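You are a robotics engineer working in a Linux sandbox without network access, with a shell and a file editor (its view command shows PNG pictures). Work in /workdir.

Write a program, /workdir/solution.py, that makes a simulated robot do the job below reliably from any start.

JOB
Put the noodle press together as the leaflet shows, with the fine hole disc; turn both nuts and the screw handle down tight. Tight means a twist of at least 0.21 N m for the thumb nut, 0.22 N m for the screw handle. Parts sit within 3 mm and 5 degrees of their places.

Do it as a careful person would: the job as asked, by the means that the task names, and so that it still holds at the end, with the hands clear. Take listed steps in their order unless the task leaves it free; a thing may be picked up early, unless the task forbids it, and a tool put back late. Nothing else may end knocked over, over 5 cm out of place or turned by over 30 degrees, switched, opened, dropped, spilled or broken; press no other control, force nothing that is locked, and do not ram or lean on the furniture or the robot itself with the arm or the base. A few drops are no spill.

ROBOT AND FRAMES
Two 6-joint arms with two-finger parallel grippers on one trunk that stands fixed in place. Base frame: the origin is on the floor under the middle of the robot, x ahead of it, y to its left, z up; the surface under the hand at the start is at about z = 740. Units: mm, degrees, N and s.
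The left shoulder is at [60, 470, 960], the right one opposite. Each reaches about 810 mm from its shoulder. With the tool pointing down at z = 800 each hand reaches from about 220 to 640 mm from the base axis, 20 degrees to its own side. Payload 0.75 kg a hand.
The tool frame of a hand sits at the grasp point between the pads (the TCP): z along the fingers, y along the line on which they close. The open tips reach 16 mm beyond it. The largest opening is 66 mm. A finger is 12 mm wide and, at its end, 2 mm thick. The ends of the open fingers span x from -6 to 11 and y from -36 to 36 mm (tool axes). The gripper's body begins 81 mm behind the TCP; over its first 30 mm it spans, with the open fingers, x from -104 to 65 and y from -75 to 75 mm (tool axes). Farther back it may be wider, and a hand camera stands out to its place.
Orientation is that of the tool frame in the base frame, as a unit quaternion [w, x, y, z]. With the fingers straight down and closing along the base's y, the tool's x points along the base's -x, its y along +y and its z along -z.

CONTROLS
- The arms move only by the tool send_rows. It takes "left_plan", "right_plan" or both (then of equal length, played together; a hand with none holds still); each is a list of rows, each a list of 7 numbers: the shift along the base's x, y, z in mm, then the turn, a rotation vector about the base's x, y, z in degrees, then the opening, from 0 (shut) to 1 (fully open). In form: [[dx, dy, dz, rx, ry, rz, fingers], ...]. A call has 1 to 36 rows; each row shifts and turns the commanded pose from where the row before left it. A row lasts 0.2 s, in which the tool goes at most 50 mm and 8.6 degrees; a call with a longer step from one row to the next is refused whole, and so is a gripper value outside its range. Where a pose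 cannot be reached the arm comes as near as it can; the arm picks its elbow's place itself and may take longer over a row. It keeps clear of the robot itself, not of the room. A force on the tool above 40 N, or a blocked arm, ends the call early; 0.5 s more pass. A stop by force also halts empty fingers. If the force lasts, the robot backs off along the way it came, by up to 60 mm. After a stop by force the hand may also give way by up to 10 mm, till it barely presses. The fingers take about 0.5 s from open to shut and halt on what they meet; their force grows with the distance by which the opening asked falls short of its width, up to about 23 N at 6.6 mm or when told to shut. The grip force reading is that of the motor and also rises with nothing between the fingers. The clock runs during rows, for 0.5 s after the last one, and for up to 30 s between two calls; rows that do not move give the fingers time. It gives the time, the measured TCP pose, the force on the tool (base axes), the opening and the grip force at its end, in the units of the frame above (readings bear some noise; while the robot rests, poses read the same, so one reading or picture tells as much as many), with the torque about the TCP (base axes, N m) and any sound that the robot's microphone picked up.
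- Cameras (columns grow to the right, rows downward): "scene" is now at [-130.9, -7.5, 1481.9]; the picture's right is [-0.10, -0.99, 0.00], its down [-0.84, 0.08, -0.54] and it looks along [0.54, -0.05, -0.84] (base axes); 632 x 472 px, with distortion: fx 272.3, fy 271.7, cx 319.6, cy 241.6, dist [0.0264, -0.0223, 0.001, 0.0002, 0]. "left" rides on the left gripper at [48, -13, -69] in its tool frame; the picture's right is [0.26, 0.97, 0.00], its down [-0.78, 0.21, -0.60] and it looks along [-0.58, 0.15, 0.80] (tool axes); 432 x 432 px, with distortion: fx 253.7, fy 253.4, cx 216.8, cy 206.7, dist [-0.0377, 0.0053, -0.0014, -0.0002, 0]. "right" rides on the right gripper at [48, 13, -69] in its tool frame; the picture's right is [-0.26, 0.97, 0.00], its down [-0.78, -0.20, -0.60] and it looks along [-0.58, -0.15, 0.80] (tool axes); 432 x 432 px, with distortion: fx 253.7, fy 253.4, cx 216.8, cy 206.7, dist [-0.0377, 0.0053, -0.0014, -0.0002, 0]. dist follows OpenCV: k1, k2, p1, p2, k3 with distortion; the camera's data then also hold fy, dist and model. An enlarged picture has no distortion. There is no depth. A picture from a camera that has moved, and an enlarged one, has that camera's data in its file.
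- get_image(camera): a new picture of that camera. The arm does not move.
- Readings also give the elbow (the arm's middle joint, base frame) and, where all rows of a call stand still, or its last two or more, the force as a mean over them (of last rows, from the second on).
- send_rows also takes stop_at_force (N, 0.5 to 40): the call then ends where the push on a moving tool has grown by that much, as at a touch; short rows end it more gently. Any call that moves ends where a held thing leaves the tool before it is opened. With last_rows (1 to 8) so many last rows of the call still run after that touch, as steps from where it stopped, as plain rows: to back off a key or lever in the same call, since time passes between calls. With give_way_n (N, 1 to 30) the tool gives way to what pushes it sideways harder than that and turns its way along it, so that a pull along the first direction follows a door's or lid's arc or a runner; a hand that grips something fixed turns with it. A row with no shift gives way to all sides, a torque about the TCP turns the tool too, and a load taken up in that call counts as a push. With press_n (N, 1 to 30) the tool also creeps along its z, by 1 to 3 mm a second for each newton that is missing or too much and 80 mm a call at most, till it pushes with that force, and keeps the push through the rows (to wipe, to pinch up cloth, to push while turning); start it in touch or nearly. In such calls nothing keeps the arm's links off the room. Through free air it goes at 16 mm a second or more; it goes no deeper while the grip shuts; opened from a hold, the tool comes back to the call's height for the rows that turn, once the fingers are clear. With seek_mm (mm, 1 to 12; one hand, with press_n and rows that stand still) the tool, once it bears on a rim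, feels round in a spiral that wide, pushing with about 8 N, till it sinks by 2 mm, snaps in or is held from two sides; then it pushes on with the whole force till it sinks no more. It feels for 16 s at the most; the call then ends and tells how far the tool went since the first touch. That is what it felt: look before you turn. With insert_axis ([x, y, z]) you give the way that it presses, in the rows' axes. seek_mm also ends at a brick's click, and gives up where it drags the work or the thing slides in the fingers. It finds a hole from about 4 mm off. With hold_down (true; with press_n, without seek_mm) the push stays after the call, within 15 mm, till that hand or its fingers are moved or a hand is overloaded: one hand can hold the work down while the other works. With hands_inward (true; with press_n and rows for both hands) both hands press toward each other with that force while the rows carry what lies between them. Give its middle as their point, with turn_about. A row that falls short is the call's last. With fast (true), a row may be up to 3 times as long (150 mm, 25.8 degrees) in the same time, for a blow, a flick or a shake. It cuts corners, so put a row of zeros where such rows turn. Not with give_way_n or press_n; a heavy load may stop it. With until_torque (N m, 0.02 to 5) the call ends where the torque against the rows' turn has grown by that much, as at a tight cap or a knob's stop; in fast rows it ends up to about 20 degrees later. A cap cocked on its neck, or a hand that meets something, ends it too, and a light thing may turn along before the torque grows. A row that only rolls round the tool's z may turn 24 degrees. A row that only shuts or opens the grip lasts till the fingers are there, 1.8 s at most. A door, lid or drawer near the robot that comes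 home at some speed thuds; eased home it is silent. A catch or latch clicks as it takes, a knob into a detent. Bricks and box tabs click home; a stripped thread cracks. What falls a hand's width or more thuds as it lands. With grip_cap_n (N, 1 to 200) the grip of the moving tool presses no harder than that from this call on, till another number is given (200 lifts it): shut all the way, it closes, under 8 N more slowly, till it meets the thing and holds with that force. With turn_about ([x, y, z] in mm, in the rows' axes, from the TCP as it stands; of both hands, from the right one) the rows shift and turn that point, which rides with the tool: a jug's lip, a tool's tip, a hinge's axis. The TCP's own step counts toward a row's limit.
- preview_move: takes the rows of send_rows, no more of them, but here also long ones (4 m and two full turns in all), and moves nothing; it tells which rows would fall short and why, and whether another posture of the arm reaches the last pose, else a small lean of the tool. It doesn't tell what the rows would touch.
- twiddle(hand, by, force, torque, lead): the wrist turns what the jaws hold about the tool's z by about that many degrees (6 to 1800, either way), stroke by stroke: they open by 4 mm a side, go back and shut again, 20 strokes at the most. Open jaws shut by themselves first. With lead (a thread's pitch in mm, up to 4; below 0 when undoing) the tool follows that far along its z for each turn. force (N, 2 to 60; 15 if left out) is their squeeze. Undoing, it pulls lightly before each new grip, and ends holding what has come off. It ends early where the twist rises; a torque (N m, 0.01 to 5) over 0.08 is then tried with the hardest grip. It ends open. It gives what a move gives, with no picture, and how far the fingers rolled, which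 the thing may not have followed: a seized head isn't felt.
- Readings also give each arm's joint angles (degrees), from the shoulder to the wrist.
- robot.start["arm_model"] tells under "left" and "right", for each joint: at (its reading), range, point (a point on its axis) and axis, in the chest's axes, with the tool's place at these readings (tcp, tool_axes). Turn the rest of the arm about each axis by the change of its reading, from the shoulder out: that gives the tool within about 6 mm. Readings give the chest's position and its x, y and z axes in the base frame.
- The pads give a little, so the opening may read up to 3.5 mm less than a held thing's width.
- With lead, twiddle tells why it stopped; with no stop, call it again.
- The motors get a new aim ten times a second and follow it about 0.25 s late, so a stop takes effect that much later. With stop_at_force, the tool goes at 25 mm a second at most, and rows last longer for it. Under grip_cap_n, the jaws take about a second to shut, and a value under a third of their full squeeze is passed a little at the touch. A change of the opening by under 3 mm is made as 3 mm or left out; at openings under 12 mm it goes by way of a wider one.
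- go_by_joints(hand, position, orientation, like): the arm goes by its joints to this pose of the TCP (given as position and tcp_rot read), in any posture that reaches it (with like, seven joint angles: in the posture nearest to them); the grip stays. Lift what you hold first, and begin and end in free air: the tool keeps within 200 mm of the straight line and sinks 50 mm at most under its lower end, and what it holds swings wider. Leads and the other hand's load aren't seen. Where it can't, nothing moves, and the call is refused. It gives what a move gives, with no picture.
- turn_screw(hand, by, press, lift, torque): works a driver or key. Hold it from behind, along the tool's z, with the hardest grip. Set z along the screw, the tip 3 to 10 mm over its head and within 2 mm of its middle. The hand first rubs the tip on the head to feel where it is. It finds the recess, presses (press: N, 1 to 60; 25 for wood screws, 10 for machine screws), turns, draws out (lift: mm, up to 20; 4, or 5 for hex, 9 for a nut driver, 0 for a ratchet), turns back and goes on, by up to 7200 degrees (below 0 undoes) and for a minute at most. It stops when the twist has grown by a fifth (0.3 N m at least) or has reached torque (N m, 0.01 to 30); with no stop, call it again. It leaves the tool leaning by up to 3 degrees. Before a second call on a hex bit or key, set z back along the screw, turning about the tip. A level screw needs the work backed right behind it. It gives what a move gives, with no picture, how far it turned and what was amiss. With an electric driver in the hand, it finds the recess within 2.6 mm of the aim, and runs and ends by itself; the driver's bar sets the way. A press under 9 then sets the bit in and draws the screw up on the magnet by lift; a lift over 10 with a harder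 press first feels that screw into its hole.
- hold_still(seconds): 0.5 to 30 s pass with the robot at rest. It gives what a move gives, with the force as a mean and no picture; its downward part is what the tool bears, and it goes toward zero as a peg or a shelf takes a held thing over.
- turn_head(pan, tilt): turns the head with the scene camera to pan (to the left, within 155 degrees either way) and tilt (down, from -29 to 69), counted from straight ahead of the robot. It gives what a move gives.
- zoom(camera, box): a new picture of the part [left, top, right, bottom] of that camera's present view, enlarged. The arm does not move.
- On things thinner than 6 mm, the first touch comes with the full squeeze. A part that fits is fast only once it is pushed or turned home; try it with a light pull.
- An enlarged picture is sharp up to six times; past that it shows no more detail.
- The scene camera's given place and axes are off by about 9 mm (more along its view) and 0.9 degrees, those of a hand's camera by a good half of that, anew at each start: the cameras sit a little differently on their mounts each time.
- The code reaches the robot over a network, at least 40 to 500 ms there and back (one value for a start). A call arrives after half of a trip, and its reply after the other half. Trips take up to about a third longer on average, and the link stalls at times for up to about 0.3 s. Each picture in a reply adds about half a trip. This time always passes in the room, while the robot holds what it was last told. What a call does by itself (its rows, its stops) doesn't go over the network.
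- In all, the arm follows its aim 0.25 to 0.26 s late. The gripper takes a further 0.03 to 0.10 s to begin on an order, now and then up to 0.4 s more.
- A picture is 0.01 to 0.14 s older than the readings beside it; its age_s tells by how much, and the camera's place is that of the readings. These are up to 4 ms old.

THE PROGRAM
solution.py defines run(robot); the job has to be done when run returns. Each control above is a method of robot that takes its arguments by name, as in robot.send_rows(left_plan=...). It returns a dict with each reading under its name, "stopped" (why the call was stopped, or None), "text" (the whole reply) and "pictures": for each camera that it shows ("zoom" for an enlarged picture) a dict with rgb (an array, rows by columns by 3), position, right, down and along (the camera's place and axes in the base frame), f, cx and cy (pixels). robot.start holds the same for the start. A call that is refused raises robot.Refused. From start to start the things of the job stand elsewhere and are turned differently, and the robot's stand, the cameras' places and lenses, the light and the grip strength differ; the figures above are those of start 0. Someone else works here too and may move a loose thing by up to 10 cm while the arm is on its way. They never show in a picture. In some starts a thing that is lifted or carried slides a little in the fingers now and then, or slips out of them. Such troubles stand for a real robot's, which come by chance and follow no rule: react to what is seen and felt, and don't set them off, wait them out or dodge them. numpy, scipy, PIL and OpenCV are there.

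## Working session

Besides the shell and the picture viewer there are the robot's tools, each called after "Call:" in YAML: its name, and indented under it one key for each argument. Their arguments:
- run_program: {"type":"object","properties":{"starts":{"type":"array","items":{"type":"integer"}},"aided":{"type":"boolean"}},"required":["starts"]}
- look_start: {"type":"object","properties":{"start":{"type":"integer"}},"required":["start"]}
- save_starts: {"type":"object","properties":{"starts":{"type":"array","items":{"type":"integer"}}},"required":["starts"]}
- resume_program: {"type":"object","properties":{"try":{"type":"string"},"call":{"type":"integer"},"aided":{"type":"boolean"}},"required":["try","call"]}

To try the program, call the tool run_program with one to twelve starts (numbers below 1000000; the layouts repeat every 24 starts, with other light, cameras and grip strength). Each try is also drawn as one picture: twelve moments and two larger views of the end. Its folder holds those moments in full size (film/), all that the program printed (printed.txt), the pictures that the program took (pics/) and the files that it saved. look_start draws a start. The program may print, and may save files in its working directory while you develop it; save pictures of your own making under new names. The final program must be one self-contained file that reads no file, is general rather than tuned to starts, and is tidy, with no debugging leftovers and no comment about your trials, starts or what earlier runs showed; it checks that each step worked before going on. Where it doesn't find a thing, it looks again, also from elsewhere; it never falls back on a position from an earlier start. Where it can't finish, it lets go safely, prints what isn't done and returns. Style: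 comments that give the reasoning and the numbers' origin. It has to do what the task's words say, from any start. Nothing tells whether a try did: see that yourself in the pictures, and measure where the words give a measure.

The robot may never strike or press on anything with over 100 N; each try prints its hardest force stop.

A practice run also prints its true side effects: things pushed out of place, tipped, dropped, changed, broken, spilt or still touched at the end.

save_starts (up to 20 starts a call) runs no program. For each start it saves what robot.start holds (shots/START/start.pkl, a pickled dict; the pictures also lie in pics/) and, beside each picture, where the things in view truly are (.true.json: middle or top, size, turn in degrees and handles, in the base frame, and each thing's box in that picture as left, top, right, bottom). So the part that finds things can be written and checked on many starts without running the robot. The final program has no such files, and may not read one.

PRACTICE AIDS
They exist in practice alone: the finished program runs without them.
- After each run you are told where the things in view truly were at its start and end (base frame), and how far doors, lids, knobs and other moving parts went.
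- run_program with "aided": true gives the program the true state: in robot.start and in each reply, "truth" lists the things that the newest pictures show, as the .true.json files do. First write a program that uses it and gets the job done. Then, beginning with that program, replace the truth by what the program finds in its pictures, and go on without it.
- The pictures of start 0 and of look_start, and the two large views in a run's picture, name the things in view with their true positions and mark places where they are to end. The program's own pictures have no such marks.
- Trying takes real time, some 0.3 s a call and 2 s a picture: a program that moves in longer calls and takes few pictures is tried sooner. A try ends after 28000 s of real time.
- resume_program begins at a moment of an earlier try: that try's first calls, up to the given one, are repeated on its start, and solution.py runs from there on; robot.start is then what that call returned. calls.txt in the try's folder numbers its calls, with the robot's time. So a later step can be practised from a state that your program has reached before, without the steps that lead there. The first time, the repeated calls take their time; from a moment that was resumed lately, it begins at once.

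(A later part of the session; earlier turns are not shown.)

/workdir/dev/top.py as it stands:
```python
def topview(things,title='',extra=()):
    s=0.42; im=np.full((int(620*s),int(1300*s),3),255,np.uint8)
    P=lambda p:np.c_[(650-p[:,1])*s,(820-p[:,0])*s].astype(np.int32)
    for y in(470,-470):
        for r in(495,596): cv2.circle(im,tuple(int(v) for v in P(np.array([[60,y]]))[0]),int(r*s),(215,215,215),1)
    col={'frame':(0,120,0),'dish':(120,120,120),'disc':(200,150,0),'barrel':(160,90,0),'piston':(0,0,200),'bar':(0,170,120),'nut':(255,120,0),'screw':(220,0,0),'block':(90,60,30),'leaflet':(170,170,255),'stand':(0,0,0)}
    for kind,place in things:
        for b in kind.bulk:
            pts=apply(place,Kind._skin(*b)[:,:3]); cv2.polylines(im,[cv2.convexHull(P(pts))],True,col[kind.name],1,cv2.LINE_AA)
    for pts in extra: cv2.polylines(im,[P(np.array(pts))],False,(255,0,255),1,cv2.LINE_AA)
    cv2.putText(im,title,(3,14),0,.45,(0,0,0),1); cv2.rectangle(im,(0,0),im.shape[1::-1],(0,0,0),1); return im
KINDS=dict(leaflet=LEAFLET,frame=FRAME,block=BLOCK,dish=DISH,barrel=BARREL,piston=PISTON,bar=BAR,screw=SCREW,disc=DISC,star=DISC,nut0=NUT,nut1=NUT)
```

View /tmp/a.png

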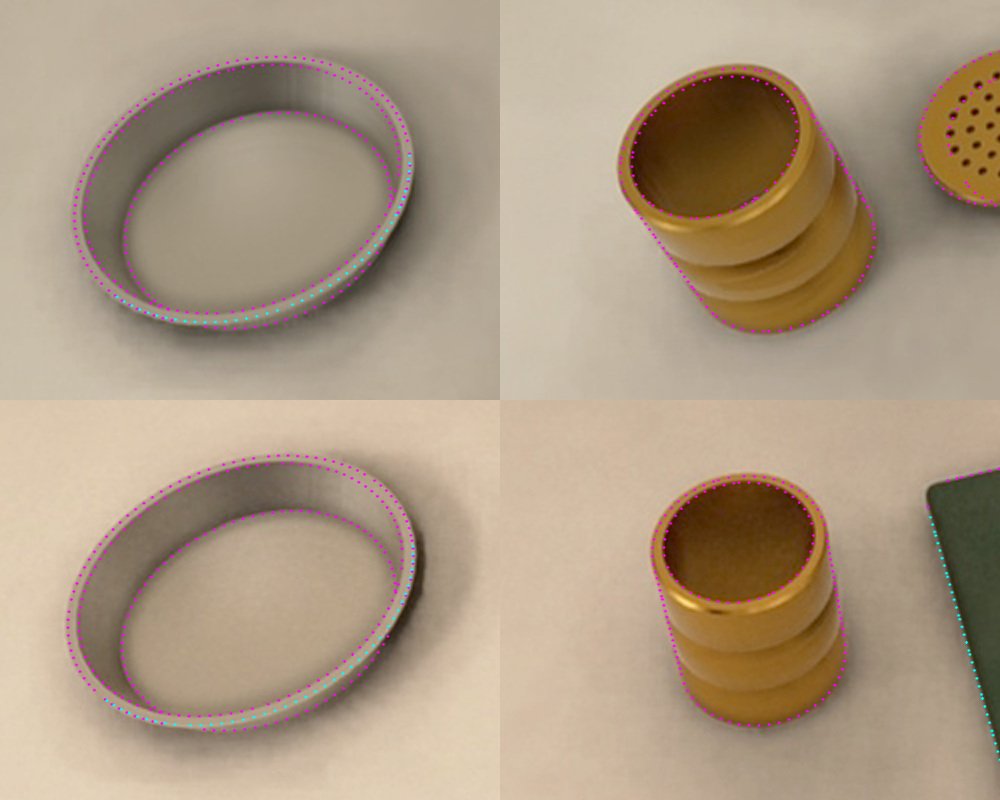

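```bash
cd /workdir; cat dev/plantest.py dev/tools.py dev/sub.py dev/show.py; ls dev runs | head -120
```

```text
# offline: run the planning logic on layouts, teleporting things
exec(open('/workdir/dev/tools.py').read()); exec(open('/workdir/dev/top.py').read())
exec(open('/workdir/dev/offl.py').read().split("def pano")[0].split('\n',2)[2])
LAY=pickle.load(open('/workdir/dev/lay.pkl','rb')); FK=Fake(24)
def setup(l):
    job=Job(FK); rig=job.rig
    for a in rig.arms: a.q=a.goal=PARK; a.correct(0)
    N=dict(leaflet=job.leaflet,frame=job.frame,block=job.block,dish=job.dish,barrel=job.barrel,piston=job.piston,bar=job.bar,screw=job.screw,disc=job.discs[0],star=job.discs[1],nut0=job.nuts[0],nut1=job.nuts[1])
    for k,t in N.items(): t.put(None,l[k],flat(1)); rig.things.append(t)
    for d in job.discs:
        s=Thing(rig.belief,STAND); s.put(None,STAND.lying(*d.place[:2,3]),flat(1)); rig.things.append(s)
    return job
def randlay(seed):
    r=np.random.default_rng(seed); l0=LAY[r.integers(12)]; l={k:l0[k] for k in('leaflet','block','disc','star')}
    c=l0['leaflet'][1,3]; cy=l0['star'][1,3]-190; near=l0['star'][0,3]-25
    def fit(k,kind,xs,ys,room):
        for _ in range(2000):
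            p=kind.lying(r.uniform(*xs),cy+r.uniform(*ys),r.uniform(0,360)); b=moved_balls(p,kind.balls)
            m=apply(p,kind.shape.middle)
            if b[:,0].min()>near-(15 if k!='screw' else 50) and abs(m[1])<545 and min(norm(m[:2]-(60,y)) for y in(470,-470))<720 and (inv(l['leaflet'])@[*m,1])[2]>40 and Obstacles([(KINDS[n],q) for n,q in l.items()]).room(b,False)>room: l[k]=p; return
        raise Exception(k)
    fit('frame',FRAME,(365,520),(-50,70),15); fit('dish',DISH,(420,620),(280,440),15); fit('bar',BAR,(390,630),(-420,-190),10); fit('screw',SCREW,(280,590),(-350,-40),10)
    fit('barrel',BARREL,(295,660),(-100,300),12); fit('piston',PISTON,(295,630),(-430,-50),12); fit('nut0',NUT,(305,650),(-350,50),10); fit('nut1',NUT,(305,650),(-350,50),10)
    return l
if __name__=='__main__':
  for n in map(int,sys.argv[1:]):
    job=setup(LAY[n] if n<12 else randlay(n)); rig=job.rig; F=job.frame; t0=time.time(); out=[]; bad=[]
    rig.near=job.discs[1].place[0,3]-70; builder=[]
    steps=[(job.dish,Seat(F,pose((0,0,12)),0,50,sideways=92)),(job.discs[0],Seat(F,pose((0,0,74)),16,60,drop=18)),(job.barrel,Seat(F,pose((0,0,77)),13,50)),(job.piston,Seat(job.barrel,pose(),60,25)),
      (job.bar,Seat(F,pose((0,0,190)),30,20)),(job.nuts[0],Seat(F,pose((-75,0,204)),16,12,plumb=True)),(job.nuts[1],Seat(F,pose((75,0,204)),16,12,plumb=True)),(job.screw,Seat(F,pose((0,0,155)),57,10,plumb=True))]
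    def do(m):
        out.append('%s%s %s%.0f'%(m.thing.name,'' if m.seat.parent else '>%d,%d'%tuple(m.seat.place[:2,3]),m.arm.hand[0],m.cost)); m.thing.put(m.seat.parent,m.seat.place,flat(1))
    def movable(): return [t for t,s in steps if t.parent is None and t.kind is not DISC]
    def haul():
        h=best_haul(rig,F,movable())
        if not h: bad.append('NO HAUL %d'%len(hauls(rig,F,movable()))); return False
        out.append('HAUL %s %d turn %.0f c%.0f'%(h.arm.hand,len(h.path)*10-10,wrap(yaw_of(h.path[-1])-yaw_of(h.path[0])),h.cost))
        lane=Obstacles([(FRAME,p) for p in h.path])
        for t in h.in_way:
            m=out_of_way(rig,F,h,t)
            if m: do(m)
            else: bad.append('NO CLEAR '+t.name)
        F.local=h.path[-1]; return True
    for thing,seat in steps:
        for k in range(6):
            able=[a for a in rig.arms if workable(a,F.place)]
            arms=able if seat.plumb else rig.arms
            m=None if thing is job.bar and not able else Planner(rig,thing).route(seat,arms) or make_room(rig,thing,seat,arms,[t for t in movable() if t is not thing])
            if m: do(m)
            elif able or not haul(): break
            if thing.parent: break
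        if not thing.parent: bad.append(thing.name+' NONE'); cv2.imwrite('/tmp/f_%d.png'%n,topview(rig.layout(),'%d %s'%(n,bad),[[(rig.near,-650),(rig.near,650)],ring_of(60,0,5)[:,:2]+thing.middle[:2]])[...,::-1]); thing.put(seat.parent,seat.place,flat(1))
        if any('HAUL' in b for b in bad): break
    if bad or not os.environ.get('Q'): print(n,'%.0fs'%(time.time()-t0),bad,'; '.join(out),flush=True)
import pickle,glob,sys,os,time
for _f in sorted(glob.glob('/workdir/src/*.py')):
    exec(compile(open(_f).read(),_f,'exec'))
exec(open('/workdir/dev/draw.py').read())
def sub(p,*pairs):
    p='/workdir/'+p; s=open(p).read()
    for a,b in zip(pairs[::2],pairs[1::2]):
        assert a in s,(p,a); s=s.replace(a,b)
    open(p,'w').write(s)
def between(p,a,b,new):
    p='/workdir/'+p; s=open(p).read(); i=s.index(a); j=s.index(b,i) if b else len(s); open(p,'w').write(s[:i]+new+s[j:])
# usage: show.py run call [call...]  -> /tmp/a.png with overlays
exec(open('/workdir/dev/tools.py').read())
K={k.name:k for k in list(globals().values()) if isinstance(k,Kind)}
class C: place=np.eye(4); arm=None
ims=[]; up=float(os.environ.get('UP',1)); d=glob.glob('/workdir/runs/'+sys.argv[1]+'*')[0]
for n in sys.argv[2:]:
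    e=pickle.load(open(d+'/ov/%04d.pkl'%int(n),'rb')); C.place=e['place']
    v=View(dict(rgb=cv2.imdecode(e['jpg'],1),f=e['f'],cx=e['cx'],cy=e['cy']),C)
    it=[(K[k].shape,p) for k,p in e['things']]+[(jaws(o),p) for o,p in e['jaws']]
    im=overlay(v,[] if os.environ.get('RAW') else it,up,it); cv2.putText(im,'%s %s %s'%(n,e['name'],e['ok']),(3,14),0,.5,(255,0,0),1); ims.append(im)
montage(ims,min(len(ims),int(os.environ.get('COLS',3))))
dev:
arm1.py
base0.py
bundle.py
calB.py
calB2.py
ck.py
dims.py
draw.py
expB.py
expC.py
expD.py
expE.py
expF.py
expG.py
expH.py
expI.py
expJ.py
fails.py
fing.py
fing2.py
harness.py
lagfit.py
lay.pkl
lay.py
log.py
offl.py
old_40_fit.py
old_90_job.py
plantest.py
scn.pkl
scn.py
show.py
sub.py
tools.py
top.py

runs:
002_start4
003_start4
004_start4
005_start0
006_start1
006_start7
007_start1
008_start0
008_start1
008_start10
008_start11
008_start2
008_start3
008_start4
008_start5
008_start6
008_start7
008_start8
008_start9
009_start0
010_start0
011_start24
011_start25
011_start26
011_start27
011_start28
011_start29
011_start30
011_start31
011_start32
011_start33
011_start34
011_start35
012_start0
013_start0
014_start0
015_start0
015_start28
016_start0
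017_start0
017_start28
018_start0
019_start0
020_start0
021_start0
022_start0
023_start0
024_start0
025_start0
026_start0
027_start0
028_start0
029_start0
030_start0
031_start0
032_start0
033_start0
033_start1
033_start10
033_start11
033_start2
033_start3
033_start4
033_start5
033_start6
033_start7
033_start8
033_start9
```

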